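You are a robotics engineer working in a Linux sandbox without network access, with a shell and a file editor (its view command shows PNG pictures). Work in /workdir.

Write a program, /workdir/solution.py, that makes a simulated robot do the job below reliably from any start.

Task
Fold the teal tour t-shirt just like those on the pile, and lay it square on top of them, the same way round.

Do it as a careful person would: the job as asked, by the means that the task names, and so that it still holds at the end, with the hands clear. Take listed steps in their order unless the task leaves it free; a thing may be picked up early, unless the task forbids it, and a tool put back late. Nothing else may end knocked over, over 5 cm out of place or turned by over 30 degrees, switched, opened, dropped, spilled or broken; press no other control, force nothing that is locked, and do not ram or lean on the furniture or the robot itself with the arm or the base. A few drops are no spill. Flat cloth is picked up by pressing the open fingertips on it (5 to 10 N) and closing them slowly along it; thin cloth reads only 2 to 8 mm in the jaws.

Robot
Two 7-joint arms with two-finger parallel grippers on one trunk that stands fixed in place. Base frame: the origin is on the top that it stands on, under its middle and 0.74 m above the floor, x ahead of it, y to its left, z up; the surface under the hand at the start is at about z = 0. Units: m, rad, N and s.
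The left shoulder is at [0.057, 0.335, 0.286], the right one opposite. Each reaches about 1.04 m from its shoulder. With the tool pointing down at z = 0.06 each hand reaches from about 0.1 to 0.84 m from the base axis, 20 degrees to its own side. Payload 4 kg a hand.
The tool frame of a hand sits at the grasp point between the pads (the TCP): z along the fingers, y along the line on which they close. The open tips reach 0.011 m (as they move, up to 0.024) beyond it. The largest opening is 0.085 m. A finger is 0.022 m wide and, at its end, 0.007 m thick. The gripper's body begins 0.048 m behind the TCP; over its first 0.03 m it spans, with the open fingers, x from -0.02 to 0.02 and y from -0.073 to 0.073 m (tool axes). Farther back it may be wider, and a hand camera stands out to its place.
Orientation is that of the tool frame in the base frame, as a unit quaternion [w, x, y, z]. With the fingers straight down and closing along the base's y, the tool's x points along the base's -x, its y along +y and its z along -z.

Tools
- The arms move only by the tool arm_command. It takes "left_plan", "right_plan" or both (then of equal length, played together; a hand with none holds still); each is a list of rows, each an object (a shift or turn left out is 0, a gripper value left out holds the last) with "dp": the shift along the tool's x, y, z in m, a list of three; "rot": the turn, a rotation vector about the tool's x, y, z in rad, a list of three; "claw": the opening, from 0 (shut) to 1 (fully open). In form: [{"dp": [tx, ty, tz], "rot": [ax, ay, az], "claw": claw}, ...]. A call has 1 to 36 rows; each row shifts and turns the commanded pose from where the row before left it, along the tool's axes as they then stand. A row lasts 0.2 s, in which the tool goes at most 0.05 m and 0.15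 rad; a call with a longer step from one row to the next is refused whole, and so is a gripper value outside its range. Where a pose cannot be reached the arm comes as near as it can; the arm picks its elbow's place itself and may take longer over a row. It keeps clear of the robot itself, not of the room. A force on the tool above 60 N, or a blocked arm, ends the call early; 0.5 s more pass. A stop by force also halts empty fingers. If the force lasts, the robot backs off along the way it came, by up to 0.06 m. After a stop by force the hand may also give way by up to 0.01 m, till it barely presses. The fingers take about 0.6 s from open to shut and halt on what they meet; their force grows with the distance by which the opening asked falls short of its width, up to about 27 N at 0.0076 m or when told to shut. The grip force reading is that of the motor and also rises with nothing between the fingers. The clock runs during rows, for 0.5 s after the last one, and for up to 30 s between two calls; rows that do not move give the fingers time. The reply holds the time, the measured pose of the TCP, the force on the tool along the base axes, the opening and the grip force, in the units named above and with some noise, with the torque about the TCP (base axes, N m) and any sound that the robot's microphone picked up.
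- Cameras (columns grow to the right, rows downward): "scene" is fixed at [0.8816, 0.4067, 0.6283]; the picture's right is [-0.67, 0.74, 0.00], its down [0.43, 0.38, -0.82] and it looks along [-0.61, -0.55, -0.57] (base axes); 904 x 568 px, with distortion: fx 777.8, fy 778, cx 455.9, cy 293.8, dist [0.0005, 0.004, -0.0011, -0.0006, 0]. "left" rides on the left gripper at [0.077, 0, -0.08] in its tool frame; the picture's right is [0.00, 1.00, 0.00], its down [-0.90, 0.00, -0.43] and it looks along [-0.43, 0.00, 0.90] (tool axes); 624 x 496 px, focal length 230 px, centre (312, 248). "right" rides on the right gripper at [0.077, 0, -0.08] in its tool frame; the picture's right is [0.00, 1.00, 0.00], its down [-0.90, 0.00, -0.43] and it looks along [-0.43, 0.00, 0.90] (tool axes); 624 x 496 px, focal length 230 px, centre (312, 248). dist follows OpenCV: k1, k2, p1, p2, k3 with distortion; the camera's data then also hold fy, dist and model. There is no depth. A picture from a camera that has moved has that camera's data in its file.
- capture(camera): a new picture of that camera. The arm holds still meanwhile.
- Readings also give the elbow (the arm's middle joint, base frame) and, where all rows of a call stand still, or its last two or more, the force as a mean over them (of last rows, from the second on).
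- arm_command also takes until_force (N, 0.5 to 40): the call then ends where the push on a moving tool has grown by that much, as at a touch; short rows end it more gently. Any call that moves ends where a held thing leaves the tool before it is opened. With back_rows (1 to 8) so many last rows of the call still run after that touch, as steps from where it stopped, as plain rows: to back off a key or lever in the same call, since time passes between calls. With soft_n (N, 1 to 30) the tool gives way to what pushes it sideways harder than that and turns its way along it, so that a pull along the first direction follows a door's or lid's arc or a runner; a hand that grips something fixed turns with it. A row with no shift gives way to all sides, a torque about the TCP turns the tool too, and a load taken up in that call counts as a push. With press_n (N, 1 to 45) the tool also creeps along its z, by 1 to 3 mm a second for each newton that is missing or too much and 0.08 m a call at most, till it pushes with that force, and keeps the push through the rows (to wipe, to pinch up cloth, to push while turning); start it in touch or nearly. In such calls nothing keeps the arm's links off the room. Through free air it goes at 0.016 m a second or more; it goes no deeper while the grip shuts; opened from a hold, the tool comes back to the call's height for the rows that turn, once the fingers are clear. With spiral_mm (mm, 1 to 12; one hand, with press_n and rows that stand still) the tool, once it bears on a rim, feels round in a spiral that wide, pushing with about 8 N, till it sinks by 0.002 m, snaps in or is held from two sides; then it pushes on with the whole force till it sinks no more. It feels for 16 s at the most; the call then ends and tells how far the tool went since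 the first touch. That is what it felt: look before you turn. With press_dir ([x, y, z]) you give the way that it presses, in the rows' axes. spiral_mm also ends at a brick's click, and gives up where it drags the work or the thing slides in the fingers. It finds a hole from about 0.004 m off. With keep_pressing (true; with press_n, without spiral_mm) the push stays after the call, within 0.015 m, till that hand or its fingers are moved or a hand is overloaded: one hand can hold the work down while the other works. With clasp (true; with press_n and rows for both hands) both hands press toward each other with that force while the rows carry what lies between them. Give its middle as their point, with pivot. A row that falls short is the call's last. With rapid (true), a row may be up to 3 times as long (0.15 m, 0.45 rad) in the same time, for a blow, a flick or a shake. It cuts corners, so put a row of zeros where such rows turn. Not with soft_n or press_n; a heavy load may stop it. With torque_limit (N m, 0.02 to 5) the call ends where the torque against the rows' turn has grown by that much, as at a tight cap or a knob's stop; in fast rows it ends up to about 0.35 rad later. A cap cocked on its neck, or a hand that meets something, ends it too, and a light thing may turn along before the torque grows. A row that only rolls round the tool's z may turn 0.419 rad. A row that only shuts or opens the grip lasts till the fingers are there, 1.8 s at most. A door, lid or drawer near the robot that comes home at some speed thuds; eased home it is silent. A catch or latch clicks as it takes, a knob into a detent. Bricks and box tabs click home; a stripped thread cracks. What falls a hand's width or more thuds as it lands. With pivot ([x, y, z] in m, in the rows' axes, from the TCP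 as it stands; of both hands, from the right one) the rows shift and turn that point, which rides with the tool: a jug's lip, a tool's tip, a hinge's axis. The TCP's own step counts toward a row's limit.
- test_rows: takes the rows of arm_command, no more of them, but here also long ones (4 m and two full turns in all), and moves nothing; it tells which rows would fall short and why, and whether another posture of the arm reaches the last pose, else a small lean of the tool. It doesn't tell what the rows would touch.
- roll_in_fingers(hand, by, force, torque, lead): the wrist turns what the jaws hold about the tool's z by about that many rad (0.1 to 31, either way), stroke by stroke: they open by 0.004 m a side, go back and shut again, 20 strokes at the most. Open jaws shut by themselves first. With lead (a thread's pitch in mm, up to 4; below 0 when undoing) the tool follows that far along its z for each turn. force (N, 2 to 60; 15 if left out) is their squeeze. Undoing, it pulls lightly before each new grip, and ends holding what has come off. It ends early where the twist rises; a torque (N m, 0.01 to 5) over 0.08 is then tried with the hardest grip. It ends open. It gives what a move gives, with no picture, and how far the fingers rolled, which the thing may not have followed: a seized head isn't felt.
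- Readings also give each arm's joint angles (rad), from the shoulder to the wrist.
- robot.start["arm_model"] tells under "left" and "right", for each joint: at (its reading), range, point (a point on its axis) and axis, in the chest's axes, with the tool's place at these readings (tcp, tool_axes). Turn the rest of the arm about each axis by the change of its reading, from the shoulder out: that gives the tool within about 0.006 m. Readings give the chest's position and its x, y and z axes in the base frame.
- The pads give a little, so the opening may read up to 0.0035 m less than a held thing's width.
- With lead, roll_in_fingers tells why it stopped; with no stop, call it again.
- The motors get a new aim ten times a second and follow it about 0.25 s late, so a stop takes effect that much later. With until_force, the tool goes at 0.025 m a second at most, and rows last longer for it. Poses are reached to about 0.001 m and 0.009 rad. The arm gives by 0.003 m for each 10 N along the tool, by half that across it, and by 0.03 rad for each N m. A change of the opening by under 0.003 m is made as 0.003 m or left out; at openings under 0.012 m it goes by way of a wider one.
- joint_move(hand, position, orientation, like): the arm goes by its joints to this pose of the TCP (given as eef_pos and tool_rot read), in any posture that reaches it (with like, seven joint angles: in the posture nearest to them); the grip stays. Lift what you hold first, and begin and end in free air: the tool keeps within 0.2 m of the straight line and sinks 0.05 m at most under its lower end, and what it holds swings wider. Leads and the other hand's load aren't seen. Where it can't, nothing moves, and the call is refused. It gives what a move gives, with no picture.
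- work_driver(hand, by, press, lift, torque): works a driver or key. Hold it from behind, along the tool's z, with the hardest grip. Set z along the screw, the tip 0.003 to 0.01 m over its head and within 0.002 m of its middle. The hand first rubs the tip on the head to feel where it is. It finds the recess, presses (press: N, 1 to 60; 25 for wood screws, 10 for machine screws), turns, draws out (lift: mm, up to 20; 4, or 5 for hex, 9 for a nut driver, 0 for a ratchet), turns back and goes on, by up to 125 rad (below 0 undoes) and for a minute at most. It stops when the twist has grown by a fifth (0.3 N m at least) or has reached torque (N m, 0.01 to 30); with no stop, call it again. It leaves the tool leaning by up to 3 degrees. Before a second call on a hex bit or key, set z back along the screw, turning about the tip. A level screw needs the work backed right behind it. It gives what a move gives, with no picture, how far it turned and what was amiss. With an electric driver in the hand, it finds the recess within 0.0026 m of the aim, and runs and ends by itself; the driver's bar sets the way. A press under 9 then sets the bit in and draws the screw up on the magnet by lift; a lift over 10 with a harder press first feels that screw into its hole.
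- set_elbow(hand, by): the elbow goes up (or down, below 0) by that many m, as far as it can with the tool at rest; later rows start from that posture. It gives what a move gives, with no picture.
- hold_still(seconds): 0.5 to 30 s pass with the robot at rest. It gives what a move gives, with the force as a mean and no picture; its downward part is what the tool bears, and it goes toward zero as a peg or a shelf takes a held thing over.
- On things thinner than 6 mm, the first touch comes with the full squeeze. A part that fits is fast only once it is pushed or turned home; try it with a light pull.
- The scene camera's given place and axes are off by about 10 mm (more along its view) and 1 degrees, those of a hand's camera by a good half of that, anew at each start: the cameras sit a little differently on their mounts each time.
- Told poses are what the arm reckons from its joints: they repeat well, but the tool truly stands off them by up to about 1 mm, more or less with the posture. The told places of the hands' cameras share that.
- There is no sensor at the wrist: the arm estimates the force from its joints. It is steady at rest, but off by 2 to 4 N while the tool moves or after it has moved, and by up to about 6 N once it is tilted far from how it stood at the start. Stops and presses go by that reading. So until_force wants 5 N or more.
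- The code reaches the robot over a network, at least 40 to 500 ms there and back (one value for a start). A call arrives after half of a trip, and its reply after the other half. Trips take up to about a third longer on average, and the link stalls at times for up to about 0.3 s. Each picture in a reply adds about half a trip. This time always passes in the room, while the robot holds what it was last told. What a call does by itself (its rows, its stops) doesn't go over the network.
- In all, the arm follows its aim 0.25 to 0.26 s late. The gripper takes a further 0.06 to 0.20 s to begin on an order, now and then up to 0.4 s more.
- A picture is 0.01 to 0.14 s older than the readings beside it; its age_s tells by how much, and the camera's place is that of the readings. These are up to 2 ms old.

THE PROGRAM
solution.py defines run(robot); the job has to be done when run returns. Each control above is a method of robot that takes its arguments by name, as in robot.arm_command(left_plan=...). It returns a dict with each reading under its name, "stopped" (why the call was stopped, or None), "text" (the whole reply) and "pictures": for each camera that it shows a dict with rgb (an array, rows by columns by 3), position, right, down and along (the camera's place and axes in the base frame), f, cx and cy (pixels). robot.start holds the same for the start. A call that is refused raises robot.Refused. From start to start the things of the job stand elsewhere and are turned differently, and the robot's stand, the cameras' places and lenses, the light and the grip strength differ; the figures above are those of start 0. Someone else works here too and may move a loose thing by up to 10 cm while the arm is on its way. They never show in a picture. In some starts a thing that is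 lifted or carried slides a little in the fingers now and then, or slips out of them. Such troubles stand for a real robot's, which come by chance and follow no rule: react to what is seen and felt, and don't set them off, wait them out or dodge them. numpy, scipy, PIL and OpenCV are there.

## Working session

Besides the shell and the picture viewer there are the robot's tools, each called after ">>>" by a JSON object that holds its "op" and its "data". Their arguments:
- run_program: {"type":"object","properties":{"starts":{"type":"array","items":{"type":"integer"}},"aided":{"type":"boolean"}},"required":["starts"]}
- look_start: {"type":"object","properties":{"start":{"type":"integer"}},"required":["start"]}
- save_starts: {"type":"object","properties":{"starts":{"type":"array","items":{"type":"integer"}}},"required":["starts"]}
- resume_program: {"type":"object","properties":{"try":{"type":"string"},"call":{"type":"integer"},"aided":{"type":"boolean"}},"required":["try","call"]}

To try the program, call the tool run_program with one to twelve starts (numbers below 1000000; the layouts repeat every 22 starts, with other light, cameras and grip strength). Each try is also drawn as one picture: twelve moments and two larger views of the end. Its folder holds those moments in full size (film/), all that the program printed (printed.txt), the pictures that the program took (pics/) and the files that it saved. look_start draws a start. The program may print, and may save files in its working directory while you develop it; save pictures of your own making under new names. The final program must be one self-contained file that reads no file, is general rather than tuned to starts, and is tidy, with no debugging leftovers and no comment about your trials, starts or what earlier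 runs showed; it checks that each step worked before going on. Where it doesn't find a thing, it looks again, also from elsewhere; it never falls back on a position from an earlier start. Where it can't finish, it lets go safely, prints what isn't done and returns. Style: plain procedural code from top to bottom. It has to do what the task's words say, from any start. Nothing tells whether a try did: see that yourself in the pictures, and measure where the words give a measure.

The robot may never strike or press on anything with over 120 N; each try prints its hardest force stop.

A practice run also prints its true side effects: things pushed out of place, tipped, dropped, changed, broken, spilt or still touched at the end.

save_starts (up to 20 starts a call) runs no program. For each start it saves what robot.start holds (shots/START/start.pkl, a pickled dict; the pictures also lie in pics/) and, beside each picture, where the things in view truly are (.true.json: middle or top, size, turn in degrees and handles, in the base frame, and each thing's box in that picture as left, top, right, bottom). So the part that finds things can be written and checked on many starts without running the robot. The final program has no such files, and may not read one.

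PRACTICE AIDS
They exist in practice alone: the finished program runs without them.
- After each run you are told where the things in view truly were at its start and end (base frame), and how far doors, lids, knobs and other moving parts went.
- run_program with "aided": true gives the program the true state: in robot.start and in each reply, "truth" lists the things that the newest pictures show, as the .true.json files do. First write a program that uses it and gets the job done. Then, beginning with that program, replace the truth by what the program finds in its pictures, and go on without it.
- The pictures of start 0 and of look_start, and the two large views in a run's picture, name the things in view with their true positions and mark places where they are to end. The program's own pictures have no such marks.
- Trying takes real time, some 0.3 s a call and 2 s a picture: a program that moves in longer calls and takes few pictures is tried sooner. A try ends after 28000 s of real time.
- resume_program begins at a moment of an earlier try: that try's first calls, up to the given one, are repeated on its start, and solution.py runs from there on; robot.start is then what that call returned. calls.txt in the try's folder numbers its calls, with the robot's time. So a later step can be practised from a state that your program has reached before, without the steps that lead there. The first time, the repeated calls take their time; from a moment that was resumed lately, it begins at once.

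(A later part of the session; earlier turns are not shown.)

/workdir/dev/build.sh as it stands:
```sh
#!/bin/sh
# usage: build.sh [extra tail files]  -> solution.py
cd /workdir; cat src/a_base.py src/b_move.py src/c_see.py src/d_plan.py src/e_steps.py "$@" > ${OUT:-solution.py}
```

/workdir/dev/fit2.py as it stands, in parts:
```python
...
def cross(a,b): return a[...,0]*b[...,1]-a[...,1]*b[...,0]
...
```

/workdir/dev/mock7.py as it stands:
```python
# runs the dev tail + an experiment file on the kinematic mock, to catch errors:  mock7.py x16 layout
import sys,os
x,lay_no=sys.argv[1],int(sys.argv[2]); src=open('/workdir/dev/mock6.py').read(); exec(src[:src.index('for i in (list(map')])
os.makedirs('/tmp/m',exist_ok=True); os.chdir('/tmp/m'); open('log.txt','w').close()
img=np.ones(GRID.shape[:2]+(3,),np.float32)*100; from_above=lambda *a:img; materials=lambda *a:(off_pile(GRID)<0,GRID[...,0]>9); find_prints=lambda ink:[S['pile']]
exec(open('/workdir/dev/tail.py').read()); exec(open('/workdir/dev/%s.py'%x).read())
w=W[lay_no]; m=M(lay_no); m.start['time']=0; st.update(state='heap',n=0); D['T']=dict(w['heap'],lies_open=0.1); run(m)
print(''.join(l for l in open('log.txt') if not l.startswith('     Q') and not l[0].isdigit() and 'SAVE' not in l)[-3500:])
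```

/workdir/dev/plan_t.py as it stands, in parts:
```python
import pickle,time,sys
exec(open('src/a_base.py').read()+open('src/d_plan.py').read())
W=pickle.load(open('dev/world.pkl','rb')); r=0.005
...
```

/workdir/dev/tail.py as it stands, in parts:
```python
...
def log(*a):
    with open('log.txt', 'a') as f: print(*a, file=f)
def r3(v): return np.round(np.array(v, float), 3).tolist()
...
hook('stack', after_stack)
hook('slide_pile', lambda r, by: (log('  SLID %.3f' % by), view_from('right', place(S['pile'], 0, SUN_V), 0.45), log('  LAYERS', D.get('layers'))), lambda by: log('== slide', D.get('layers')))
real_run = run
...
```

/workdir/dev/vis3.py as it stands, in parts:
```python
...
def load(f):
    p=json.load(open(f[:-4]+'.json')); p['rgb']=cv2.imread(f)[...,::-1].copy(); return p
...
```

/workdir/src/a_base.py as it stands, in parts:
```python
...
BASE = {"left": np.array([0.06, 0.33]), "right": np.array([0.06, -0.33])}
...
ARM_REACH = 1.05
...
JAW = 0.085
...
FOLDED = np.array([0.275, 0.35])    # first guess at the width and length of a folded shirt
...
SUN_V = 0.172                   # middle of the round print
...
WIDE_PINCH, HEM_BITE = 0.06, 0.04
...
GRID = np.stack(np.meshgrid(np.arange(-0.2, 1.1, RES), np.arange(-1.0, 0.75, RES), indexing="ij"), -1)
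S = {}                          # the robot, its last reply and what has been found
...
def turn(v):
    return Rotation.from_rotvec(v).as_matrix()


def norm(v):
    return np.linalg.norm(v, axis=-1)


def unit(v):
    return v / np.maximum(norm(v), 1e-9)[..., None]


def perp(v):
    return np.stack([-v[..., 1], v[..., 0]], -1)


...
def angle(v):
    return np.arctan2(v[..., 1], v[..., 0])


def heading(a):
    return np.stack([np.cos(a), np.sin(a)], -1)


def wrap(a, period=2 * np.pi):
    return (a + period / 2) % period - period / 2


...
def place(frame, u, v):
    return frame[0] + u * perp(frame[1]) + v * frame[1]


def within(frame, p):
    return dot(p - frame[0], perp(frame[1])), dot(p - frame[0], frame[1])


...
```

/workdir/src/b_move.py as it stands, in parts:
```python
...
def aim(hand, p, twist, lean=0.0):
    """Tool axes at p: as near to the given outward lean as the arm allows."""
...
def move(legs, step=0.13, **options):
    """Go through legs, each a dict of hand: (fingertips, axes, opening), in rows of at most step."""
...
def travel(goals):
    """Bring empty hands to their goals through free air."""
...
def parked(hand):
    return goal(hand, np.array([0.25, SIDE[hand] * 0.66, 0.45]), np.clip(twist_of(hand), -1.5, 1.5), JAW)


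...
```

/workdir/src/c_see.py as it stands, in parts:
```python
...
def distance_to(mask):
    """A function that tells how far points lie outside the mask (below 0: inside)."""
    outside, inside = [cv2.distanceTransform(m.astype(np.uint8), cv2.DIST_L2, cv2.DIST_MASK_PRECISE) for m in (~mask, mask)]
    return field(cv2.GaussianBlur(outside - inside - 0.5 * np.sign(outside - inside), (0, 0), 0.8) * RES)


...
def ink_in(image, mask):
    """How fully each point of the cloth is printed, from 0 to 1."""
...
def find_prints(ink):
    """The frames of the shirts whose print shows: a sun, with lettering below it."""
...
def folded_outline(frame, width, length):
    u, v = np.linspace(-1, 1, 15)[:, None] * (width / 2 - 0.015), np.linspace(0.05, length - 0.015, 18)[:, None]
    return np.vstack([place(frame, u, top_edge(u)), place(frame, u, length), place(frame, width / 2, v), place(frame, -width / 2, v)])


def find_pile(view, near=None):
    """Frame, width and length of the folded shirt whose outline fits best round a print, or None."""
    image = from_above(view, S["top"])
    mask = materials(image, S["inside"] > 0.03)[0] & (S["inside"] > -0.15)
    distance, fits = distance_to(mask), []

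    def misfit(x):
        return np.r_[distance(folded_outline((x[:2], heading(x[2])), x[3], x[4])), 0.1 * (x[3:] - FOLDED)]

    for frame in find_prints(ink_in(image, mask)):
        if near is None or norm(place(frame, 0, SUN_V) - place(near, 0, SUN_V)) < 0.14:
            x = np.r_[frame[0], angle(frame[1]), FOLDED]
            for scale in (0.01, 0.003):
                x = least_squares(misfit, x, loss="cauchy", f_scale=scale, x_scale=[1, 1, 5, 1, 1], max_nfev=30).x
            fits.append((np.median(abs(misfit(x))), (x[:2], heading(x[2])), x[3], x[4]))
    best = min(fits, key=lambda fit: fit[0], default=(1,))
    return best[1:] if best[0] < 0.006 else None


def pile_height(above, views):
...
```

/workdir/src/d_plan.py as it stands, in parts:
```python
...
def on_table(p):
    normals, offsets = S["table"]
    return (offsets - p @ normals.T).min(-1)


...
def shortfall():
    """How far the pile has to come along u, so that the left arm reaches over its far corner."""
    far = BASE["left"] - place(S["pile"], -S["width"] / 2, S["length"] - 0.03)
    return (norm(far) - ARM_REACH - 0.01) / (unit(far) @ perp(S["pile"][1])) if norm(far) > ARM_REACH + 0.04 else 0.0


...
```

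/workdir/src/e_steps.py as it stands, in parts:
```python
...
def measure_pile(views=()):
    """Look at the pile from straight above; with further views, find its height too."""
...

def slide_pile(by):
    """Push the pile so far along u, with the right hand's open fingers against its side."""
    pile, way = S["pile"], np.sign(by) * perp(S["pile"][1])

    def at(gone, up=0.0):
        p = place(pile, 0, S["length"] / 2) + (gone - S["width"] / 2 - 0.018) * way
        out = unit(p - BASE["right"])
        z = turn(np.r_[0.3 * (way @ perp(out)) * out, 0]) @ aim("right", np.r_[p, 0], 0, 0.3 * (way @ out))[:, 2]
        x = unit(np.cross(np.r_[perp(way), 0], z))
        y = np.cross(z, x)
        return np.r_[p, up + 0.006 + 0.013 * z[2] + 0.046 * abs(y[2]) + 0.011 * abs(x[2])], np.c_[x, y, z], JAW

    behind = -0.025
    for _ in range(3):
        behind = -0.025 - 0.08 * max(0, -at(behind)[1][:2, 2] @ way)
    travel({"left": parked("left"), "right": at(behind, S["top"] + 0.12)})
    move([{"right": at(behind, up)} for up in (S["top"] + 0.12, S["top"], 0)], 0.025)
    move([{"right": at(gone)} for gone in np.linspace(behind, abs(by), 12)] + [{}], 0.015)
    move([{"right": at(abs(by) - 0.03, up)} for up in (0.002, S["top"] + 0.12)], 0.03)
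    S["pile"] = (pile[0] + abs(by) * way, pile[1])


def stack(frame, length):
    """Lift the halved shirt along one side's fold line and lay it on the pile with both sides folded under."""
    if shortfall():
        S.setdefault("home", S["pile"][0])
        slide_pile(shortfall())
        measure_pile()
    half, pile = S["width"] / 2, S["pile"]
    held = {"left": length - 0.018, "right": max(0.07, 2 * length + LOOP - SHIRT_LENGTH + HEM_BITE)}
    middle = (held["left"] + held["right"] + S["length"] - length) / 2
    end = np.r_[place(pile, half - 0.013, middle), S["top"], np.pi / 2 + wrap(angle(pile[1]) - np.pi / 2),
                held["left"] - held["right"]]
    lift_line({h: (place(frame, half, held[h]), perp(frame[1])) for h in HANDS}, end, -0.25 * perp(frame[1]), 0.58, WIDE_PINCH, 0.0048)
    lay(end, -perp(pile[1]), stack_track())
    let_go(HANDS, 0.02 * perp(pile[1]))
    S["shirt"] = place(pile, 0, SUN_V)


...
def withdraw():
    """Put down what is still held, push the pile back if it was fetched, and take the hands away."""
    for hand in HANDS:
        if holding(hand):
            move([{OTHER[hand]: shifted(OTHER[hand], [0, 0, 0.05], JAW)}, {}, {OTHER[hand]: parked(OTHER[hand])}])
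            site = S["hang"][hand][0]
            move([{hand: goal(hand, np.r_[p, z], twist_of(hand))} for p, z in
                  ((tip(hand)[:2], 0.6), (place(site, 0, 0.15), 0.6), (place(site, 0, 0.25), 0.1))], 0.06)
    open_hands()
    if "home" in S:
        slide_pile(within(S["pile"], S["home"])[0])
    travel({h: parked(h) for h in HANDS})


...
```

```bash
cd /workdir && python3 - <<'E'
def sub(f,a,b):
    s=open(f).read(); assert s.count(a)==1,(f,a,s.count(a)); open(f,'w').write(s.replace(a,b))
d,e,b,a,c='src/d_plan.py','src/e_steps.py','src/b_move.py','src/a_base.py','src/c_see.py'
sub(c,'''    distance, fits = distance_to(mask), []

    def misfit(x):
        return np.r_[distance(folded_outline((x[:2], heading(x[2])), x[3], x[4])), 0.1 * (x[3:] - FOLDED)]

    for frame in find_prints(ink_in(image, mask)):
        if near is None or norm(place(frame, 0, SUN_V) - place(near, 0, SUN_V)) < 0.14:
            x = np.r_[frame[0], angle(frame[1]), FOLDED]
            for scale in (0.01, 0.003):
                x = least_squares(misfit, x, loss="cauchy", f_scale=scale, x_scale=[1, 1, 5, 1, 1], max_nfev=30).x
            fits.append((np.median(abs(misfit(x))), (x[:2], heading(x[2])), x[3], x[4]))
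''','''    distance, fits = distance_to(mask), []
    size, weight = ([S["width"], S["length"]], 1.0) if "planned" in S else (FOLDED, 0.03)

    def misfit(x, printed):
        frame = x[:2], heading(x[2])
        known = np.r_[weight * (x[3:] - size), within(frame, printed[0]) - np.array([0, 0.01]), 0.1 * wrap(x[2] - angle(printed[1]))]
        return np.r_[distance(folded_outline(frame, x[3], x[4])), np.tile(known, 8)]

    for frame in find_prints(ink_in(image, mask)):
        if near is None or norm(place(frame, 0, SUN_V) - place(near, 0, SUN_V)) < 0.14:
            x = np.r_[frame[0], angle(frame[1]), size]
            for scale in (0.01, 0.003):
                x = least_squares(misfit, x, args=[frame], loss="cauchy", f_scale=scale, x_scale=[1, 1, 5, 1, 1], max_nfev=30).x
            fits.append((np.median(abs(misfit(x, frame)[:-40])), (x[:2], heading(x[2])), x[3], x[4]))
''')
sub(d,'''    return (norm(far) - ARM_REACH - 0.01) / (unit(far) @ perp(S["pile"][1])) if norm(far) > ARM_REACH + 0.04 else 0.0''',
'''    return (norm(far) - ARM_REACH + 0.01) / (unit(far) @ perp(S["pile"][1])) if norm(far) > ARM_REACH + 0.02 else 0.0''')
s=open(e).read()
i,j=s.index('def slide_pile(by):'),s.index('    half, pile = S["width"] / 2, S["pile"]\n    held')
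s=s[:i]+'''def slide_pile(middle, down):
    """Push the pile sideways till its middle is there and it points that way, with the right hand's open fingers."""
    pile, start = S["pile"], place(S["pile"], 0, S["length"] / 2)
    side = np.sign((middle - start) @ perp(pile[1]))

    def at(share, back=0.0, up=0.0):
        along = unit(pile[1] + share * (down - pile[1]))
        way = side * perp(along)
        p = start + share * (middle - start) + 0.008 * along - (S["width"] / 2 + 0.018 + back) * way
        out = unit(p - BASE["right"])
        z = turn(np.r_[0.3 * (way @ perp(out)) * out, 0]) @ aim("right", np.r_[p, 0], 0, 0.3 * (way @ out))[:, 2]
        x = unit(np.cross(np.r_[perp(way), 0], z))
        y = np.cross(z, x)
        return np.r_[p, up + 0.009 + 0.013 * z[2] + 0.046 * abs(y[2]) + 0.011 * abs(x[2])], np.c_[x, y, z], JAW

    def clear(share):
        return 0.03 + 0.1 * max(0, -side * at(share, 0.05)[1][:2, 2] @ perp(pile[1]))

    travel({"left": parked("left"), "right": at(0, clear(0), S["top"] + 0.12)})
    move([{"right": at(0, clear(0), up)} for up in (S["top"] + 0.12, S["top"], 0)], 0.025)
    move([{"right": at(share)} for share in np.linspace(0, 1, 8)] + [{}], 0.015)
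    S["pile"] = (middle - S["length"] / 2 * down, down)
    move([{"right": at(1, clear(1), up)} for up in (0.002, S["top"] + 0.12)], 0.03)


def stack(frame, length):
    """Lift the halved shirt along one side's fold line and lay it on the pile with both sides folded under."""
    if shortfall():
        S.setdefault("home", (place(S["pile"], 0, S["length"] / 2), S["pile"][1]))
        slide_pile(place(S["pile"], shortfall(), S["length"] / 2), heading(angle(S["pile"][1]) + 0.08))
        measure_pile()
'''+s[j:]
open(e,'w').write(s)
sub(e,'slide_pile(within(S["pile"], S["home"])[0])','slide_pile(*S["home"])')
t='dev/tail.py'
sub(t,"lambda r, by: (log('  SLID %.3f' % by), view_from","lambda r, m, d: (log('  SLID', r3(m), '%.1f' % (np.degrees(angle(d)) + 90)), view_from")
sub(t,"lambda by: log('== slide'","lambda *a: log('== slide'")
E
cat > /tmp/pf.py <<'E'
import sys,glob,pickle,os
exec(''.join(open('/workdir/src/%s.py'%n).read() for n in('a_base','b_move','c_see','d_plan','e_steps')))
for f in sorted(glob.glob('runs/01[67]_*/look0[1-9]*.pkl'))[::3]:
    L=pickle.load(open(f,'rb')); S.clear(); S.update(L['S']); S['inside']=on_table(GRID)
    v=L['data'][-1]
    if v[0]!='right' or len(L['data'])<2: continue
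    r=find_pile(v,S['pile']); P=L['P']
    print(f[5:],r and (np.round(place(r[0],0,r[2]/2)-P['centre'][:2],3),'%.1f'%(np.degrees(angle(r[0][1]))+90-P['yaw']),np.round(r[1:],3)))
E
python3 /tmp/pf.py
```

```text
016_start285/look01_survey.pkl (array([-0.002,  0.008]), '1.4', array([0.29 , 0.357]))
016_start66/look01_survey.pkl (array([-0.004,  0.002]), '0.8', array([0.277, 0.359]))
016_start66/look04_pick_up.pkl None
016_start66/look07_lay_between.pkl None
016_start67/look01_survey.pkl (array([-0.003, -0.001]), '0.9', array([0.278, 0.358]))
016_start67/look07_lay_between.pkl None
016_start69/look01_survey.pkl (array([0.001, 0.001]), '0.8', array([0.27 , 0.356]))
016_start69/look07_mid.pkl None
016_start70/look01_survey.pkl (array([-0.008,  0.003]), '1.0', array([0.285, 0.358]))
016_start72/look01_survey.pkl (array([-0.002, -0.   ]), '1.5', array([0.274, 0.356]))
016_start72/look07_lay_between.pkl (array([ 0.002, -0.004]), '3.9', array([0.272, 0.355]))
016_start73/look01_survey.pkl (array([-0.003,  0.002]), '1.3', array([0.277, 0.357]))
016_start73/look07_lay_between.pkl None
016_start74/look01_survey.pkl (array([-0.003,  0.003]), '1.1', array([0.274, 0.358]))
016_start74/look07_lay_between.pkl None
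016_start76/look01_survey.pkl (array([-0.006,  0.002]), '1.1', array([0.275, 0.358]))
016_start76/look07_lay_between.pkl (array([-0.003,  0.   ]), '1.3', array([0.273, 0.357]))
016_start78/look01_survey.pkl (array([-0.003,  0.002]), '0.8', array([0.27 , 0.357]))
016_start78/look07_lay_between.pkl None
016_start82/look01_survey.pkl (array([-0.005,  0.001]), '1.4', array([0.278, 0.357]))
016_start82/look07_lay_between.pkl None
016_start86/look01_survey.pkl (array([-0.006,  0.005]), '0.4', array([0.289, 0.357]))
016_start86/look07_lay_between.pkl None
017_start15/look01_survey.pkl (array([-0.006,  0.003]), '1.2', array([0.291, 0.358]))
017_start21/look01_survey.pkl (array([-0.004,  0.007]), '1.3', array([0.29 , 0.356]))
```

```bash
cd /workdir && cat > dev/x18.py <<'E'
TIME_LIMIT, HALVE_TOLERANCE, WALL, STACKS = 520, 0.03, 3200, 2
def variant(robot):
    k = int(round(1e4 * robot.start['left_eef_pos'][2] + 1e4 * robot.start['right_eef_pos'][0])) % 2
    globals()['WIDE_PINCH'] = (0.055, 0.07)[k]; log('  VARIANT', WIDE_PINCH)
E
dev/build.sh dev/tail.py dev/x18.py && python3 dev/mock7.py x18 20 | tail -12 | cut -c1-200
```

```text
== stack
== slide None
  SLID [0.67, -0.31] 133.6
  LAYERS None
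  PILEFIT [0.67, -0.31] 133.6 [0.274, 0.351, 0.055] margins [0.035, 0.069, 0.003, 0.007, -0.016, 0.003, -0.011, 0.015]
  RESULT sun [0.0, 0.172] turn 0.0
  RESULT stacked out -0.000 corners [[0.035, 0.134], [0.144, -0.033], [0.262, 0.081], [0.189, 0.247]] hem [[0.147, -0.03], [0.165, 0.106]] sleeves [[0.047, 0.054], [0.201, 0.022]] neck [[0.182, 0.248]
== check
== slide None
  SLID [0.781, -0.448] 129.0
  LAYERS None
```

>>> {"op": "run_program", "data": {"starts": [88,89,91,92,94,95,98,101,103,104,108,307], "aided": true}}

```text
start 88: the program ran to its end; ended at 429 s after 133 calls; force stops 0; side effects: w tee is still touched; picture: runs/018_start88/film.png
truly, at the start (base frame, m): teal tour t-shirt middle [0.553, -0.042, 0.041], its own corners (two of the hem, then the upper outer ends) [[0.442, -0.131, 0.002], [0.538, -0.032, 0.001], [0.57, -0.156, 0.003], [0.449, -0.057, 0.001]], the middle of its top edge [0.637, 0.07, 0.009], 13% lying open; folded tour t-shirt middle [0.694, -0.292, 0.049], turned 118.0 degrees; folded tour t-shirt middle [0.686, -0.293, 0.029], turned 119.0 degrees
truly, at the end (base frame, m): teal tour t-shirt middle [0.725, -0.285, 0.069], its own corners (two of the hem, then the upper outer ends) [[0.659, -0.33, 0.061], [0.573, -0.287, 0.067], [0.645, -0.331, 0.072], [0.709, -0.302, 0.06]], the middle of its top edge [0.552, -0.369, 0.061], 31% lying open; folded tour t-shirt middle [0.694, -0.292, 0.049], turned 118.0 degrees; folded tour t-shirt middle [0.686, -0.293, 0.029], turned 119.0 degrees; folded tour t-shirt middle [0.687, -0.302, 0.009], turned 116.0 degrees
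   S["reply"] = S["robot"].arm_command(**{h + "_plan": plans[h][i:i + 36] for h in hands}, **options)
                 ~~~~~~~~~~~~~~~~~~~~~~^^^^^^^^^^^^^^^^^^^^^^^^^^^^^^^^^^^^^^^^^^^^^^^^^^^^^^^^^^^^^^^
  File "solution.py", line 1101, in arm_command
    if time.time() - D['t0'] > WALL: raise TimeoutError('wall')
                                     ^^^^^^^^^^^^^^^^^^^^^^^^^^
TimeoutError: wall

start 89: the program ran to its end; ended at 394 s after 140 calls; force stops 0; side effects: w tee is still touched; picture: runs/018_start89/film.png
truly, at the start (base frame, m): teal tour t-shirt middle [0.488, 0.022, 0.041], its own corners (two of the hem, then the upper outer ends) [[0.358, -0.038, 0.002], [0.476, 0.035, 0.001], [0.477, -0.093, 0.003], [0.384, 0.033, 0.001]], the middle of its top edge [0.597, 0.11, 0.009], 13% lying open
truly, at the end (base frame, m): teal tour t-shirt middle [0.421, -0.386, 0.38], its own corners (two of the hem, then the upper outer ends) [[0.418, -0.451, 0.592], [0.421, -0.445, 0.602], [0.448, -0.371, 0.195], [0.34, -0.377, 0.204]], the middle of its top edge [0.407, -0.377, 0.087], 10% lying open
   S["reply"] = S["robot"].arm_command(**{h + "_plan": plans[h][i:i + 36] for h in hands}, **options)
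                 ~~~~~~~~~~~~~~~~~~~~~~^^^^^^^^^^^^^^^^^^^^^^^^^^^^^^^^^^^^^^^^^^^^^^^^^^^^^^^^^^^^^^^
  File "solution.py", line 1101, in arm_command
    if time.time() - D['t0'] > WALL: raise TimeoutError('wall')
                                     ^^^^^^^^^^^^^^^^^^^^^^^^^^
TimeoutError: wall

start 91: the program ran to its end; ended at 322 s after 115 calls; force stops 0; side effects: none; picture: runs/018_start91/film.png
truly, at the start (base frame, m): teal tour t-shirt middle [0.47, 0.103, 0.041], its own corners (two of the hem, then the upper outer ends) [[0.337, 0.153, 0.002], [0.472, 0.121, 0.001], [0.381, 0.031, 0.003], [0.405, 0.185, 0.001]], the middle of its top edge [0.61, 0.087, 0.009], 13% lying open; folded tour t-shirt middle [0.357, -0.24, 0.049], turned 95.0 degrees; folded tour t-shirt middle [0.348, -0.243, 0.029], turned 97.0 degrees; folded tour t-shirt middle [0.343, -0.246, 0.009], turned 94.0 degrees
truly, at the end (base frame, m): teal tour t-shirt middle [0.376, -0.234, 0.072], its own corners (two of the hem, then the upper outer ends) [[0.242, -0.275, 0.065], [0.223, -0.182, 0.061], [0.365, -0.257, 0.083], [0.341, -0.283, 0.061]], the middle of its top edge [0.208, -0.254, 0.063], 27% lying open
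The shirt lies folded on the pile.

start 92: the program ran to its end; ended at 401 s after 131 calls; force stops 0; side effects: w pile was pushed out of place; w tee is still touched; picture: runs/018_start92/film.png
truly, at the start (base frame, m): teal tour t-shirt middle [0.571, 0.041, 0.041], its own corners (two of the hem, then the upper outer ends) [[0.437, -0.006, 0.002], [0.56, 0.056, 0.001], [0.549, -0.072, 0.003], [0.468, 0.062, 0.001]], the middle of its top edge [0.688, 0.119, 0.009], 13% lying open
truly, at the end (base frame, m): teal tour t-shirt middle [0.758, -0.208, 0.071], its own corners (two of the hem, then the upper outer ends) [[0.708, -0.244, 0.061], [0.633, -0.273, 0.076], [0.754, -0.287, 0.087], [0.731, -0.263, 0.06]], the middle of its top edge [0.665, -0.357, 0.061], 28% lying open; folded tour t-shirt middle [0.736, -0.246, 0.009], turned 147.0 degrees; folded tour t-shirt middle [0.73, -0.234, 0.029], turned 149.0 degrees; folded tour t-shirt middle [0.727, -0.221, 0.049], turned 147.0 degrees
   S["reply"] = S["robot"].arm_command(**{h + "_plan": plans[h][i:i + 36] for h in hands}, **options)
                 ~~~~~~~~~~~~~~~~~~~~~~^^^^^^^^^^^^^^^^^^^^^^^^^^^^^^^^^^^^^^^^^^^^^^^^^^^^^^^^^^^^^^^
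  File "solution.py", line 1101, in arm_command
    if time.time() - D['t0'] > WALL: raise TimeoutError('wall')
                                     ^^^^^^^^^^^^^^^^^^^^^^^^^^
TimeoutError: wall

start 94: the program ran to its end; ended at 309 s after 105 calls; force stops 0; side effects: w tee is still touched; picture: runs/018_start94/film.png
truly, at the start (base frame, m): teal tour t-shirt middle [0.442, -0.002, 0.041], its own corners (two of the hem, then the upper outer ends) [[0.304, 0.035, 0.002], [0.441, 0.016, 0.001], [0.359, -0.083, 0.003], [0.369, 0.074, 0.001]], the middle of its top edge [0.582, -0.004, 0.009], 13% lying open; folded tour t-shirt middle [0.453, -0.36, 0.049], turned 91.0 degrees; folded tour t-shirt middle [0.444, -0.357, 0.029], turned 92.0 degrees; folded tour t-shirt middle [0.437, -0.36, 0.009], turned 90.0 degrees
truly, at the end (base frame, m): teal tour t-shirt middle [0.436, 0.16, 0.008], its own corners (two of the hem, then the upper outer ends) [[0.598, -0.022, 0.002], [0.19, 0.114, 0.002], [0.222, 0.201, 0.008], [0.648, 0.1, 0.01]], the middle of its top edge [0.399, -0.026, 0.004], 50% lying open; folded tour t-shirt middle [0.444, -0.357, 0.029], turned 92.0 degrees; folded tour t-shirt middle [0.453, -0.36, 0.049], turned 91.0 degrees; folded tour t-shirt middle [0.437, -0.36, 0.009], turned 90.0 degrees
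   S["reply"] = S["robot"].arm_command(**{h + "_plan": plans[h][i:i + 36] for h in hands}, **options)
                 ~~~~~~~~~~~~~~~~~~~~~~^^^^^^^^^^^^^^^^^^^^^^^^^^^^^^^^^^^^^^^^^^^^^^^^^^^^^^^^^^^^^^^
  File "solution.py", line 1101, in arm_command
    if time.time() - D['t0'] > WALL: raise TimeoutError('wall')
                                     ^^^^^^^^^^^^^^^^^^^^^^^^^^
TimeoutError: wall

start 95: the program ran to its end; ended at 389 s after 132 calls; force stops 0; side effects: w pile was pushed out of place; w tee is still touched; picture: runs/018_start95/film.png
truly, at the start (base frame, m): teal tour t-shirt middle [0.511, -0.109, 0.041], its own corners (two of the hem, then the upper outer ends) [[0.402, -0.201, 0.002], [0.496, -0.099, 0.001], [0.531, -0.223, 0.003], [0.408, -0.126, 0.001]], the middle of its top edge [0.594, 0.005, 0.009], 13% lying open; folded tour t-shirt middle [0.687, -0.375, 0.049], turned 118.0 degrees; folded tour t-shirt middle [0.679, -0.375, 0.029], turned 119.0 degrees; folded tour t-shirt middle [0.68, -0.385, 0.009], turned 116.0 degrees
truly, at the end (base frame, m): teal tour t-shirt middle [0.682, -0.29, 0.394], its own corners (two of the hem, then the upper outer ends) [[0.55, -0.337, 0.209], [0.554, -0.331, 0.459], [0.617, -0.281, 0.395], [0.705, -0.327, 0.108]], the middle of its top edge [0.539, -0.391, 0.412], 8% lying open
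   S["reply"] = S["robot"].arm_command(**{h + "_plan": plans[h][i:i + 36] for h in hands}, **options)
                 ~~~~~~~~~~~~~~~~~~~~~~^^^^^^^^^^^^^^^^^^^^^^^^^^^^^^^^^^^^^^^^^^^^^^^^^^^^^^^^^^^^^^^
  File "solution.py", line 1101, in arm_command
    if time.time() - D['t0'] > WALL: raise TimeoutError('wall')
                                     ^^^^^^^^^^^^^^^^^^^^^^^^^^
TimeoutError: wall

start 98: the program ran to its end; ended at 353 s after 134 calls; force stops 0; side effects: w tee is still touched; picture: runs/018_start98/film.png
truly, at the start (base frame, m): teal tour t-shirt middle [0.474, 0.032, 0.041], its own corners (two of the hem, then the upper outer ends) [[0.37, -0.066, 0.002], [0.458, 0.041, 0.001], [0.5, -0.081, 0.003], [0.372, 0.009, 0.001]], the middle of its top edge [0.55, 0.15, 0.009], 13% lying open; folded tour t-shirt middle [0.616, -0.246, 0.049], turned 131.0 degrees; folded tour t-shirt middle [0.602, -0.247, 0.029], turned 132.0 degrees; folded tour t-shirt middle [0.601, -0.253, 0.009], turned 130.0 degrees
truly, at the end (base frame, m): teal tour t-shirt middle [0.221, 0.219, 0.007], its own corners (two of the hem, then the upper outer ends) [[0.379, 0.312, 0.013], [0.03, 0.601, 0.008], [0.5, 0.361, -0.025], [0.099, -0.162, 0.013]], the middle of its top edge [0.379, 0.018, 0.002], 61% lying open
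   S["reply"] = S["robot"].arm_command(**{h + "_plan": plans[h][i:i + 36] for h in hands}, **options)
                 ~~~~~~~~~~~~~~~~~~~~~~^^^^^^^^^^^^^^^^^^^^^^^^^^^^^^^^^^^^^^^^^^^^^^^^^^^^^^^^^^^^^^^
  File "solution.py", line 1101, in arm_command
    if time.time() - D['t0'] > WALL: raise TimeoutError('wall')
                                     ^^^^^^^^^^^^^^^^^^^^^^^^^^
TimeoutError: wall

start 101: the program ran to its end; ended at 362 s after 125 calls; force stops 0; side effects: w tee is still touched; picture: runs/018_start101/film.png
truly, at the start (base frame, m): teal tour t-shirt middle [0.347, 0.022, 0.041], its own corners (two of the hem, then the upper outer ends) [[0.223, -0.048, 0.002], [0.334, 0.035, 0.001], [0.345, -0.093, 0.003], [0.242, 0.025, 0.001]], the middle of its top edge [0.448, 0.119, 0.009], 13% lying open; folded tour t-shirt middle [0.66, -0.256, 0.049], turned 136.0 degrees; folded tour t-shirt middle [0.651, -0.261, 0.029], turned 137.0 degrees; folded tour t-shirt middle [0.649, -0.267, 0.009], turned 135.0 degrees
truly, at the end (base frame, m): teal tour t-shirt middle [0.391, -0.171, 0.088], its own corners (two of the hem, then the upper outer ends) [[0.283, -0.378, 0.002], [0.384, -0.369, 0.435], [0.397, -0.205, 0.001], [0.433, 0.077, 0.001]], the middle of its top edge [0.393, 0.02, 0.008], 26% lying open
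   S["reply"] = S["robot"].arm_command(**{h + "_plan": plans[h][i:i + 36] for h in hands}, **options)
                 ~~~~~~~~~~~~~~~~~~~~~~^^^^^^^^^^^^^^^^^^^^^^^^^^^^^^^^^^^^^^^^^^^^^^^^^^^^^^^^^^^^^^^
  File "solution.py", line 1101, in arm_command
    if time.time() - D['t0'] > WALL: raise TimeoutError('wall')
                                     ^^^^^^^^^^^^^^^^^^^^^^^^^^
TimeoutError: wall

start 103: the program ran to its end; ended at 372 s after 131 calls; force stops 0; side effects: w pile was pushed out of place; picture: runs/018_start103/film.png
truly, at the start (base frame, m): teal tour t-shirt middle [0.519, -0.311, 0.041], its own corners (two of the hem, then the upper outer ends) [[0.395, -0.382, 0.002], [0.505, -0.298, 0.001], [0.518, -0.426, 0.003], [0.414, -0.309, 0.001]], the middle of its top edge [0.62, -0.214, 0.009], 13% lying open; folded tour t-shirt middle [0.638, -0.58, 0.049], turned 143.0 degrees; folded tour t-shirt middle [0.633, -0.587, 0.029], turned 144.0 degrees; folded tour t-shirt middle [0.635, -0.597, 0.009], turned 141.0 degrees
truly, at the end (base frame, m): teal tour t-shirt middle [0.564, -0.478, 0.07], its own corners (two of the hem, then the upper outer ends) [[0.541, -0.564, 0.067], [0.427, -0.551, 0.062], [0.551, -0.566, 0.074], [0.551, -0.512, 0.063]], the middle of its top edge [0.441, -0.616, 0.061], 31% lying open; folded tour t-shirt middle [0.542, -0.494, 0.049], turned 142.0 degrees; folded tour t-shirt middle [0.542, -0.508, 0.029], turned 145.0 degrees
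   S["reply"] = S["robot"].arm_command(**{h + "_plan": plans[h][i:i + 36] for h in hands}, **options)
                 ~~~~~~~~~~~~~~~~~~~~~~^^^^^^^^^^^^^^^^^^^^^^^^^^^^^^^^^^^^^^^^^^^^^^^^^^^^^^^^^^^^^^^
  File "solution.py", line 1101, in arm_command
    if time.time() - D['t0'] > WALL: raise TimeoutError('wall')
                                     ^^^^^^^^^^^^^^^^^^^^^^^^^^
TimeoutError: wall

start 104: the program ran to its end; ended at 344 s after 113 calls; force stops 0; side effects: w tee is still touched; picture: runs/018_start104/film.png
truly, at the start (base frame, m): teal tour t-shirt middle [0.495, 0.059, 0.041], its own corners (two of the hem, then the upper outer ends) [[0.372, -0.012, 0.002], [0.482, 0.071, 0.001], [0.494, -0.057, 0.003], [0.39, 0.061, 0.001]], the middle of its top edge [0.596, 0.156, 0.009], 13% lying open; folded tour t-shirt middle [0.627, -0.29, 0.049], turned 139.0 degrees; folded tour t-shirt middle [0.621, -0.297, 0.029], turned 140.0 degrees; folded tour t-shirt middle [0.62, -0.303, 0.009], turned 138.0 degrees
truly, at the end (base frame, m): teal tour t-shirt middle [0.442, -0.156, 0.087], its own corners (two of the hem, then the upper outer ends) [[0.369, -0.326, 0.448], [0.406, -0.373, 0.002], [0.61, 0.12, 0.01], [0.377, -0.171, 0.001]], the middle of its top edge [0.476, 0.002, 0.006], 28% lying open; folded tour t-shirt middle [0.621, -0.297, 0.029], turned 140.0 degrees; folded tour t-shirt middle [0.627, -0.29, 0.049], turned 139.0 degrees; folded tour t-shirt middle [0.62, -0.303, 0.009], turned 138.0 degrees
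   S["reply"] = S["robot"].arm_command(**{h + "_plan": plans[h][i:i + 36] for h in hands}, **options)
                 ~~~~~~~~~~~~~~~~~~~~~~^^^^^^^^^^^^^^^^^^^^^^^^^^^^^^^^^^^^^^^^^^^^^^^^^^^^^^^^^^^^^^^
  File "solution.py", line 1101, in arm_command
    if time.time() - D['t0'] > WALL: raise TimeoutError('wall')
                                     ^^^^^^^^^^^^^^^^^^^^^^^^^^
TimeoutError: wall

start 108: the program ran to its end; ended at 424 s after 142 calls; force stops 0; side effects: w pile was pushed out of place; w tee is still touched; picture: runs/018_start108/film.png
truly, at the start (base frame, m): teal tour t-shirt middle [0.522, -0.247, 0.041], its own corners (two of the hem, then the upper outer ends) [[0.419, -0.345, 0.002], [0.506, -0.238, 0.001], [0.549, -0.359, 0.003], [0.42, -0.27, 0.001]], the middle of its top edge [0.597, -0.128, 0.009], 13% lying open; folded tour t-shirt middle [0.781, -0.448, 0.049], turned 129.0 degrees; folded tour t-shirt middle [0.766, -0.447, 0.029], turned 130.0 degrees; folded tour t-shirt middle [0.764, -0.452, 0.009], turned 127.0 degrees
truly, at the end (base frame, m): teal tour t-shirt middle [0.371, -0.27, 0.02], its own corners (two of the hem, then the upper outer ends) [[0.441, -0.027, 0.016], [0.404, 0.003, 0.004], [0.307, -0.303, 0.012], [0.464, -0.339, 0.025]], the middle of its top edge [0.376, -0.434, 0.025], 31% lying open
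   S["reply"] = S["robot"].arm_command(**{h + "_plan": plans[h][i:i + 36] for h in hands}, **options)
                 ~~~~~~~~~~~~~~~~~~~~~~^^^^^^^^^^^^^^^^^^^^^^^^^^^^^^^^^^^^^^^^^^^^^^^^^^^^^^^^^^^^^^^
  File "solution.py", line 1101, in arm_command
    if time.time() - D['t0'] > WALL: raise TimeoutError('wall')
                                     ^^^^^^^^^^^^^^^^^^^^^^^^^^
TimeoutError: wall

start 307: the program ran to its end; ended at 359 s after 112 calls; force stops 0; side effects: w tee is still touched; picture: runs/018_start307/film.png
truly, at the start (base frame, m): teal tour t-shirt middle [0.622, -0.396, 0.041], its own corners (two of the hem, then the upper outer ends) [[0.484, -0.358, 0.002], [0.621, -0.377, 0.001], [0.539, -0.476, 0.003], [0.549, -0.32, 0.001]], the middle of its top edge [0.762, -0.399, 0.009], 13% lying open; folded tour t-shirt middle [0.536, -0.707, 0.049], turned 94.0 degrees; folded tour t-shirt middle [0.527, -0.709, 0.029], turned 95.0 degrees; folded tour t-shirt middle [0.521, -0.712, 0.009], turned 93.0 degrees
truly, at the end (base frame, m): teal tour t-shirt middle [0.445, -0.251, 0.377], its own corners (two of the hem, then the upper outer ends) [[0.417, -0.336, 0.229], [0.422, -0.657, 0.562], [0.436, -0.396, 0.067], [0.499, 0.088, 0.553]], the middle of its top edge [0.433, -0.048, 0.222], 15% lying open
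   S["reply"] = S["robot"].arm_command(**{h + "_plan": plans[h][i:i + 36] for h in hands}, **options)
                 ~~~~~~~~~~~~~~~~~~~~~~^^^^^^^^^^^^^^^^^^^^^^^^^^^^^^^^^^^^^^^^^^^^^^^^^^^^^^^^^^^^^^^
  File "solution.py", line 1101, in arm_command
    if time.time() - D['t0'] > WALL: raise TimeoutError('wall')
                                     ^^^^^^^^^^^^^^^^^^^^^^^^^^
TimeoutError: wall
```

```bash
cd /workdir; cat > dev/story.py <<'E'
import sys,glob,re
for d in sorted(glob.glob(sys.argv[1]),key=lambda d:int(d.split('start')[-1])):
    out=[];w=0
    for l in open(d+'/log.txt'):
        m=re.search(r' w(\d+) t',l)
        if m: w=m.group(1)
        s=l.strip()
        if s.startswith('=='): out.append({'hang':'h','pick_up':'P','lay_between':'L','survey':''}.get(s.split()[1],s.split()[1].upper()+'@%s'%w))
        elif s.startswith('LINE'): out.append(re.sub(r"LINE (\w)\w+ (-?1) .*held (.*)",r"\1\2\3",s).replace("'",""))
        elif s.startswith('COLLAR'): out.append('c'+s.split()[1][3:]+'(%s)'%','.join(x.strip()[:4] for x in s.split(',')[3:5]))
        elif s.startswith('MISHAP'): out.append('!!'+s[7:70]+'\n    ')
        elif s.startswith(('HALVED','VARIANT','SPREAD')): out.append(' '.join(s.split()[:3]))
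        elif s.startswith('TEXT'): out.append('T')
    print(d.split('start')[-1],'(%d)'%(int(d.split('start')[-1])%22),' '.join(out),'END@%s'%w)
E
python3 dev/story.py 'runs/018_*'
```

```text
88 (0) VARIANT 0.055  P h h L T l1[u0 0.01, h0 0.02] c016(0.42,0.43) SPREAD side 1 HALVE@1303 !!halve stopped in row 12 (left hand): the held thing left the to
     P h h L T l1[u0 0.01, h0 0.02] c012(0.44,0.42) SPREAD side 1 HALVE@2583 c020(0.51,0.46) HALVED L 0.354 STACK@2896 END@3291
89 (1) VARIANT 0.055  P h h L T l1[u1 0.03, h1 0.02] c039(0.45,0.43) h L T l1[u0 0.01, h0 0.03] c017(0.42,0.46) SPREAD side 1 HALVE@1999 c035(0.57,0.24) HALVED L 0.352 STACK@2383 CHECK@2661 !!check the shirt does not lie square on the pile
     P h h END@3295
91 (3) VARIANT 0.055  P h h L r1[h1 0.03, u1 0.02] c032(0.51,0.41) h L T r-1[h1 0.03, u1 0.02] c020(0.43,0.48) SPREAD side 1 HALVE@2217 c015(0.19,0.44) HALVED L 0.340 STACK@2519 CHECK@2835 END@2867
92 (4) VARIANT 0.055  P h h L T l1[u1 0.09, h1 0.08] c027(0.45,0.44) h L T l1[u0 0.01, h0 0.00] c023(0.49,0.47) SPREAD side 1 HALVE@2248 c022(0.57,0.52) HALVED L 0.367 STACK@2523 SLIDE@2523 CHECK@2897 !!check cloth sticks out beside the pile
     P END@3222
94 (6) VARIANT 0.07  P h h L r1[h1 0.02, u1 0.14] c033(0.05,1.24) h L l1[h0 0.02, u0 0.02] c046(-0.1,0.11) h L r-1[h1 0.03, u1 0.01] c021(0.41,0.48) SPREAD side 1 HALVE@2912 END@3219
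95 (7) VARIANT 0.07  P h h !!hang stopped in row 12 (right hand): the held thing left the to
     P h h L T l1[h0 0.03, u0 0.01] c016(0.51,0.47) h L l-1[u1 0.00, h1 0.02] c020(0.43,0.61) SPREAD side -1 HALVE@2621 c036(0.44,0.36) HALVED L 0.349 STACK@2917 SLIDE@2917 END@3278
98 (10) VARIANT 0.07  P h h L l1[u0 0.01, h0 0.02] c016(0.46,0.43) SPREAD side 1 HALVE@1209 c014(0.51,0.39) HALVED L 0.358 STACK@1784 CHECK@2159 !!check cloth sticks out beside the pile
     P h h L r1[h1 0.02, u1 0.02] c019(0.43,0.41) END@3315
101 (13) VARIANT 0.07  P h h L T l1[u1 0.11, h1 0.07] c048(0.53,1.16) h L T l1[h0 0.01, u0 0.01] c038(0.55,0.46) h L T l1[u1 0.01, u0 0.01] c069(0.09,1.58) h END@3282
103 (15) VARIANT 0.07  P h h L r1[h0 0.02, u0 0.01] c022(0.46,0.44) h L l-1[u1 0.01, h1 0.01] c017(0.49,0.48) SPREAD side -1 HALVE@2382 c020(0.48,0.43) HALVED L 0.359 STACK@2770 SLIDE@2770 CHECK@3244 !!check cloth sticks out beside the pile
     P END@3282
104 (16) VARIANT 0.07  P h h L T l1[u1 0.02, h1 0.03] c015(0.45,0.49) h L r-1[h1 0.03, u1 0.03] c067(1.01,0.70) h L r-1[u1 0.02, h1 0.24] c075(-0.3,0.34) h L END@3231
108 (20) VARIANT 0.055  P h h L T l1[u1 0.03, h1 0.01] c034(0.58,0.48) h L r1[h0 0.03, u0 0.02] c020(0.45,0.46) SPREAD side -1 HALVE@2117 c017(0.49,0.28) HALVED L 0.346 STACK@2403 SLIDE@2403 CHECK@2738 !!check cloth sticks out beside the pile
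     P h h END@3221
307 (21) VARIANT 0.055  P h h L l1[h0 0.02, u0 0.01] c020(0.48,0.46) h L l-1[u1 0.01, h1 0.02] c062(0.63,0.38) h L r1[h0 0.02, u0 0.01] c020(0.59,0.54) h L END@3217
```

```bash
cd /workdir && for d in runs/018_*; do if grep -q "== stack" $d/log.txt; then echo "#### $d $(grep VARIANT $d/log.txt)"; grep HALVED $d/log.txt | tail -1 | sed -E 's/top \[[^]]*\]//' | cut -c1-260; awk '/== stack/{f=1} f' $d/log.txt | grep -E "pinch<lift_line /1[0-9]|glide<lift|RESULT|SLID|PILE" | grep -v travel | sed -E 's/ w[0-9]+ t [0-9.]+//; s/margins.*//' | cut -c1-250 | head -12; fi; done; python3 dev/zoom.py 'runs/018_*' 'halve|stacked' 5 0.002
```

```text
#### runs/018_start103   VARIANT 0.07
  HALVED L 0.359  corners [[-0.215, 0.07], [0.259, 0.091], [-0.201, 0.345], [0.241, 0.343]] hem [[-0.17, 0.084], [0.192, 0.066]] sleeves [[-0.206, 0.119], [0.242, 0.171]] neck [[0.003, 0.013]] top 0.037 open 0.46
   PILE [0.542, -0.494, 0.049] 142.0
  SLID [0.533, -0.501] 147.8
  PILEFIT [0.542, -0.494] 142.4 [0.275, 0.358, 0.055] 
111 pinch<lift_line /16  | l [0.186, -0.13, 0.005] F[1, 1, 8] g0.0072 | r [0.325, -0.301, 0.004] F[0, -1, 10] g0.0076
112 glide<lift_line /15  | l [0.382, 0.027, 0.575] F[0, -1, -2] g0.0068 | r [0.522, -0.143, 0.575] F[1, -2, -1] g0.0072
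  RESULT sun [0.006, 0.171] turn 1.8
  RESULT stacked out 0.034 corners [[-0.14, 0.036], [0.138, 0.035], [-0.168, 0.36], [0.138, 0.357]] hem [[-0.041, 0.123], [0.057, 0.064]] sleeves [[-0.051, 0.127], [-0.018, 0.17]] neck [[0.006, 0.021]] top 0.094 open 0.31
#### runs/018_start108   VARIANT 0.055
  HALVED L 0.346  corners [[-0.19, 0.056], [0.268, 0.046], [-0.242, 0.301], [0.269, 0.334]] hem [[-0.19, 0.056], [0.245, 0.058]] sleeves [[-0.212, 0.196], [0.233, 0.213]] neck [[0.004, 0.015]] top 0.041 open 0.46
   PILE [0.691, -0.295, 0.049] 124.0
   PILE [0.696, -0.3, 0.049] 125.0
  SLID [0.669, -0.31] 133.5
  PILEFIT [0.698, -0.303] 125.6 [0.272, 0.358, 0.054] 
112 pinch<lift_line /16  | l [0.195, -0.085, 0.005] F[-1, 0, 9] g0.0073 | r [0.391, -0.212, 0.004] F[-2, 0, 9] g0.0077
113 glide<lift_line /15  | l [0.331, 0.121, 0.578] F[-1, 1, 1] g0.0049 | r [0.531, -0.006, 0.576] F[-5, 1, -1] g0.0073
  RESULT sun [0.014, 0.18] turn 6.8
  RESULT stacked out 0.026 corners [[-0.122, 0.045], [0.141, 0.016], [-0.156, 0.371], [0.128, 0.352]] hem [[-0.068, 0.066], [0.029, 0.061]] sleeves [[-0.051, 0.129], [-0.03, 0.216]] neck [[0.009, 0.031]] top 0.097 open 0.30
#### runs/018_start88   VARIANT 0.055
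  HALVED L 0.354  corners [[-0.252, 0.052], [0.213, 0.062], [-0.232, 0.347], [0.235, 0.351]] hem [[-0.252, 0.052], [0.204, 0.069]] sleeves [[-0.247, 0.201], [0.203, 0.211]] neck [[-0.002, 0.01]] top 0.034 open 0.49
130 pinch<lift_line /16  | l [0.352, 0.235, 0.005] F[3, -1, 10] g0.0068 | r [0.281, 0.021, 0.004] F[0, 1, 6] g0.0068
131 glide<lift_line /15  | l [0.591, 0.155, 0.574] F[-1, 2, 0] g0.0065 | r [0.517, -0.054, 0.575] F[0, 1, -3] g0.0065
#### runs/018_start89   VARIANT 0.055
  HALVED L 0.352  corners [[-0.234, 0.062], [0.234, 0.053], [-0.223, 0.349], [0.262, 0.34]] hem [[-0.234, 0.062], [0.233, 0.053]] sleeves [[-0.192, 0.172], [0.236, 0.167]] neck [[0.005, 0.006]] top 0.036 open 0.49
109 pinch<lift_line /16  | l [0.431, 0.256, 0.004] F[2, 2, 6] g0.0084 | r [0.312, 0.062, 0.004] F[0, 0, 9] g0.0080
110 glide<lift_line /15  | l [0.648, 0.125, 0.574] F[0, -1, -4] g0.0051 | r [0.526, -0.071, 0.575] F[0, 1, -1] g0.0072
  RESULT sun [0.022, 0.169] turn 3.2
  RESULT stacked out 0.038 corners [[-0.149, 0.047], [0.126, 0.014], [-0.144, 0.383], [0.137, 0.356]] hem [[-0.057, 0.114], [0.035, 0.063]] sleeves [[-0.059, 0.111], [0.001, 0.189]] neck [[0.008, 0.013]] top 0.095 open 0.31
#### runs/018_start91   VARIANT 0.055
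  HALVED L 0.340  corners [[-0.227, 0.033], [0.237, 0.051], [-0.255, 0.316], [0.286, 0.268]] hem [[-0.188, 0.042], [0.215, 0.043]] sleeves [[-0.233, 0.158], [0.262, 0.225]] neck [[-0.003, 0.017]] top 0.054 open 0.47
99 pinch<lift_line /16  | l [0.297, 0.359, 0.006] F[2, 0, 10] g0.0068 | r [0.264, 0.123, 0.005] F[0, 0, 8] g0.0068
100 glide<lift_line /15  | l [0.547, 0.328, 0.575] F[-1, -1, 2] g0.0065 | r [0.51, 0.092, 0.577] F[0, 1, 0] g0.0068
  RESULT sun [0.004, 0.169] turn -0.2
  RESULT stacked out 0.015 corners [[-0.129, 0.022], [0.134, 0.039], [-0.127, 0.349], [0.134, 0.351]] hem [[-0.023, 0.06], [0.072, 0.051]] sleeves [[-0.041, 0.158], [-0.018, 0.185]] neck [[0.002, 0.029]] top 0.107 open 0.27
#### runs/018_start92   VARIANT 0.055
  HALVED L 0.367  corners [[-0.243, 0.086], [0.208, 0.083], [-0.235, 0.363], [0.236, 0.352]] hem [[-0.211, 0.089], [0.195, 0.083]] sleeves [[-0.273, 0.214], [0.257, 0.232]] neck [[-0.001, 0.015]] top 0.045 open 0.48
   PILE [0.757, -0.23, 0.049] 144.0
  SLID [0.757, -0.243] 148.8
  PILEFIT [0.755, -0.232] 144.3 [0.272, 0.357, 0.058] 
110 pinch<lift_line /17  | l [0.403, 0.288, 0.004] F[0, -1, 8] g0.0071 | r [0.302, 0.102, 0.005] F[0, 1, 7] g0.0068
111 glide<lift_line /15  | l [0.626, 0.172, 0.575] F[0, -1, -1] g0.0065 | r [0.522, -0.016, 0.575] F[-1, 4, -2] g0.0065
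  RESULT sun [0.005, 0.17] turn -3.5
  RESULT stacked out 0.037 corners [[-0.131, 0.063], [0.124, 0.049], [-0.169, 0.349], [0.139, 0.365]] hem [[0.013, 0.149], [0.062, 0.086]] sleeves [[-0.048, 0.137], [-0.02, 0.147]] neck [[-0.01, 0.034]] top 0.109 open 0.29
   PILE [0.732, -0.223, 0.049] 146.0
   PILE [0.727, -0.221, 0.049] 147.0
#### runs/018_start95   VARIANT 0.07
  HALVED L 0.349  corners [[-0.214, 0.023], [0.226, 0.062], [-0.237, 0.335], [0.214, 0.342]] hem [[-0.188, 0.026], [0.226, 0.062]] sleeves [[-0.227, 0.194], [0.22, 0.23]] neck [[-0.004, 0.012]] top 0.043 open 0.45
   PILE [0.659, -0.31, 0.049] 120.0
  SLID [0.648, -0.306] 122.9
  PILEFIT [0.658, -0.311] 120.3 [0.271, 0.355, 0.055] 
130 pinch<lift_line /16  | l [0.254, 0.012, 0.006] F[0, 0, 12] g0.0081 | r [0.416, -0.151, 0.006] F[-3, -2, 11] g0.0075
131 glide<lift_line /15  | l [0.433, 0.187, 0.574] F[0, -3, -2] g0.0072 | r [0.598, 0.019, 0.574] F[-2, -1, -1] g0.0067
#### runs/018_start98   VARIANT 0.07
  HALVED L 0.358  corners [[-0.231, 0.048], [0.213, 0.07], [-0.228, 0.355], [0.228, 0.341]] hem [[-0.219, 0.051], [0.207, 0.08]] sleeves [[-0.24, 0.224], [0.282, 0.207]] neck [[-0.005, 0.016]] top 0.046 open 0.47
80 pinch<lift_line /16  | l [0.451, 0.301, 0.006] F[-2, -1, 14] g0.0080 | r [0.274, 0.165, 0.005] F[-3, 1, 5] g0.0064
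81 glide<lift_line /15  | l [0.602, 0.104, 0.575] F[0, -3, 0] g0.0071 | r [0.427, -0.032, 0.576] F[-1, 1, -3] g0.0064
   PILE [0.624, -0.248, 0.049] 133.0
  RESULT sun [0.018, 0.168] turn 1.4
  RESULT stacked out 0.029 corners [[-0.137, 0.037], [0.143, 0.025], [-0.139, 0.366], [0.14, 0.352]] hem [[-0.019, 0.107], [0.075, 0.072]] sleeves [[-0.037, 0.147], [-0.029, 0.184]] neck [[0.005, 0.018]] top 0.116 open 0.31
  PILEFIT [0.621, -0.248] 133.4 [0.272, 0.357, 0.053] 
15
```

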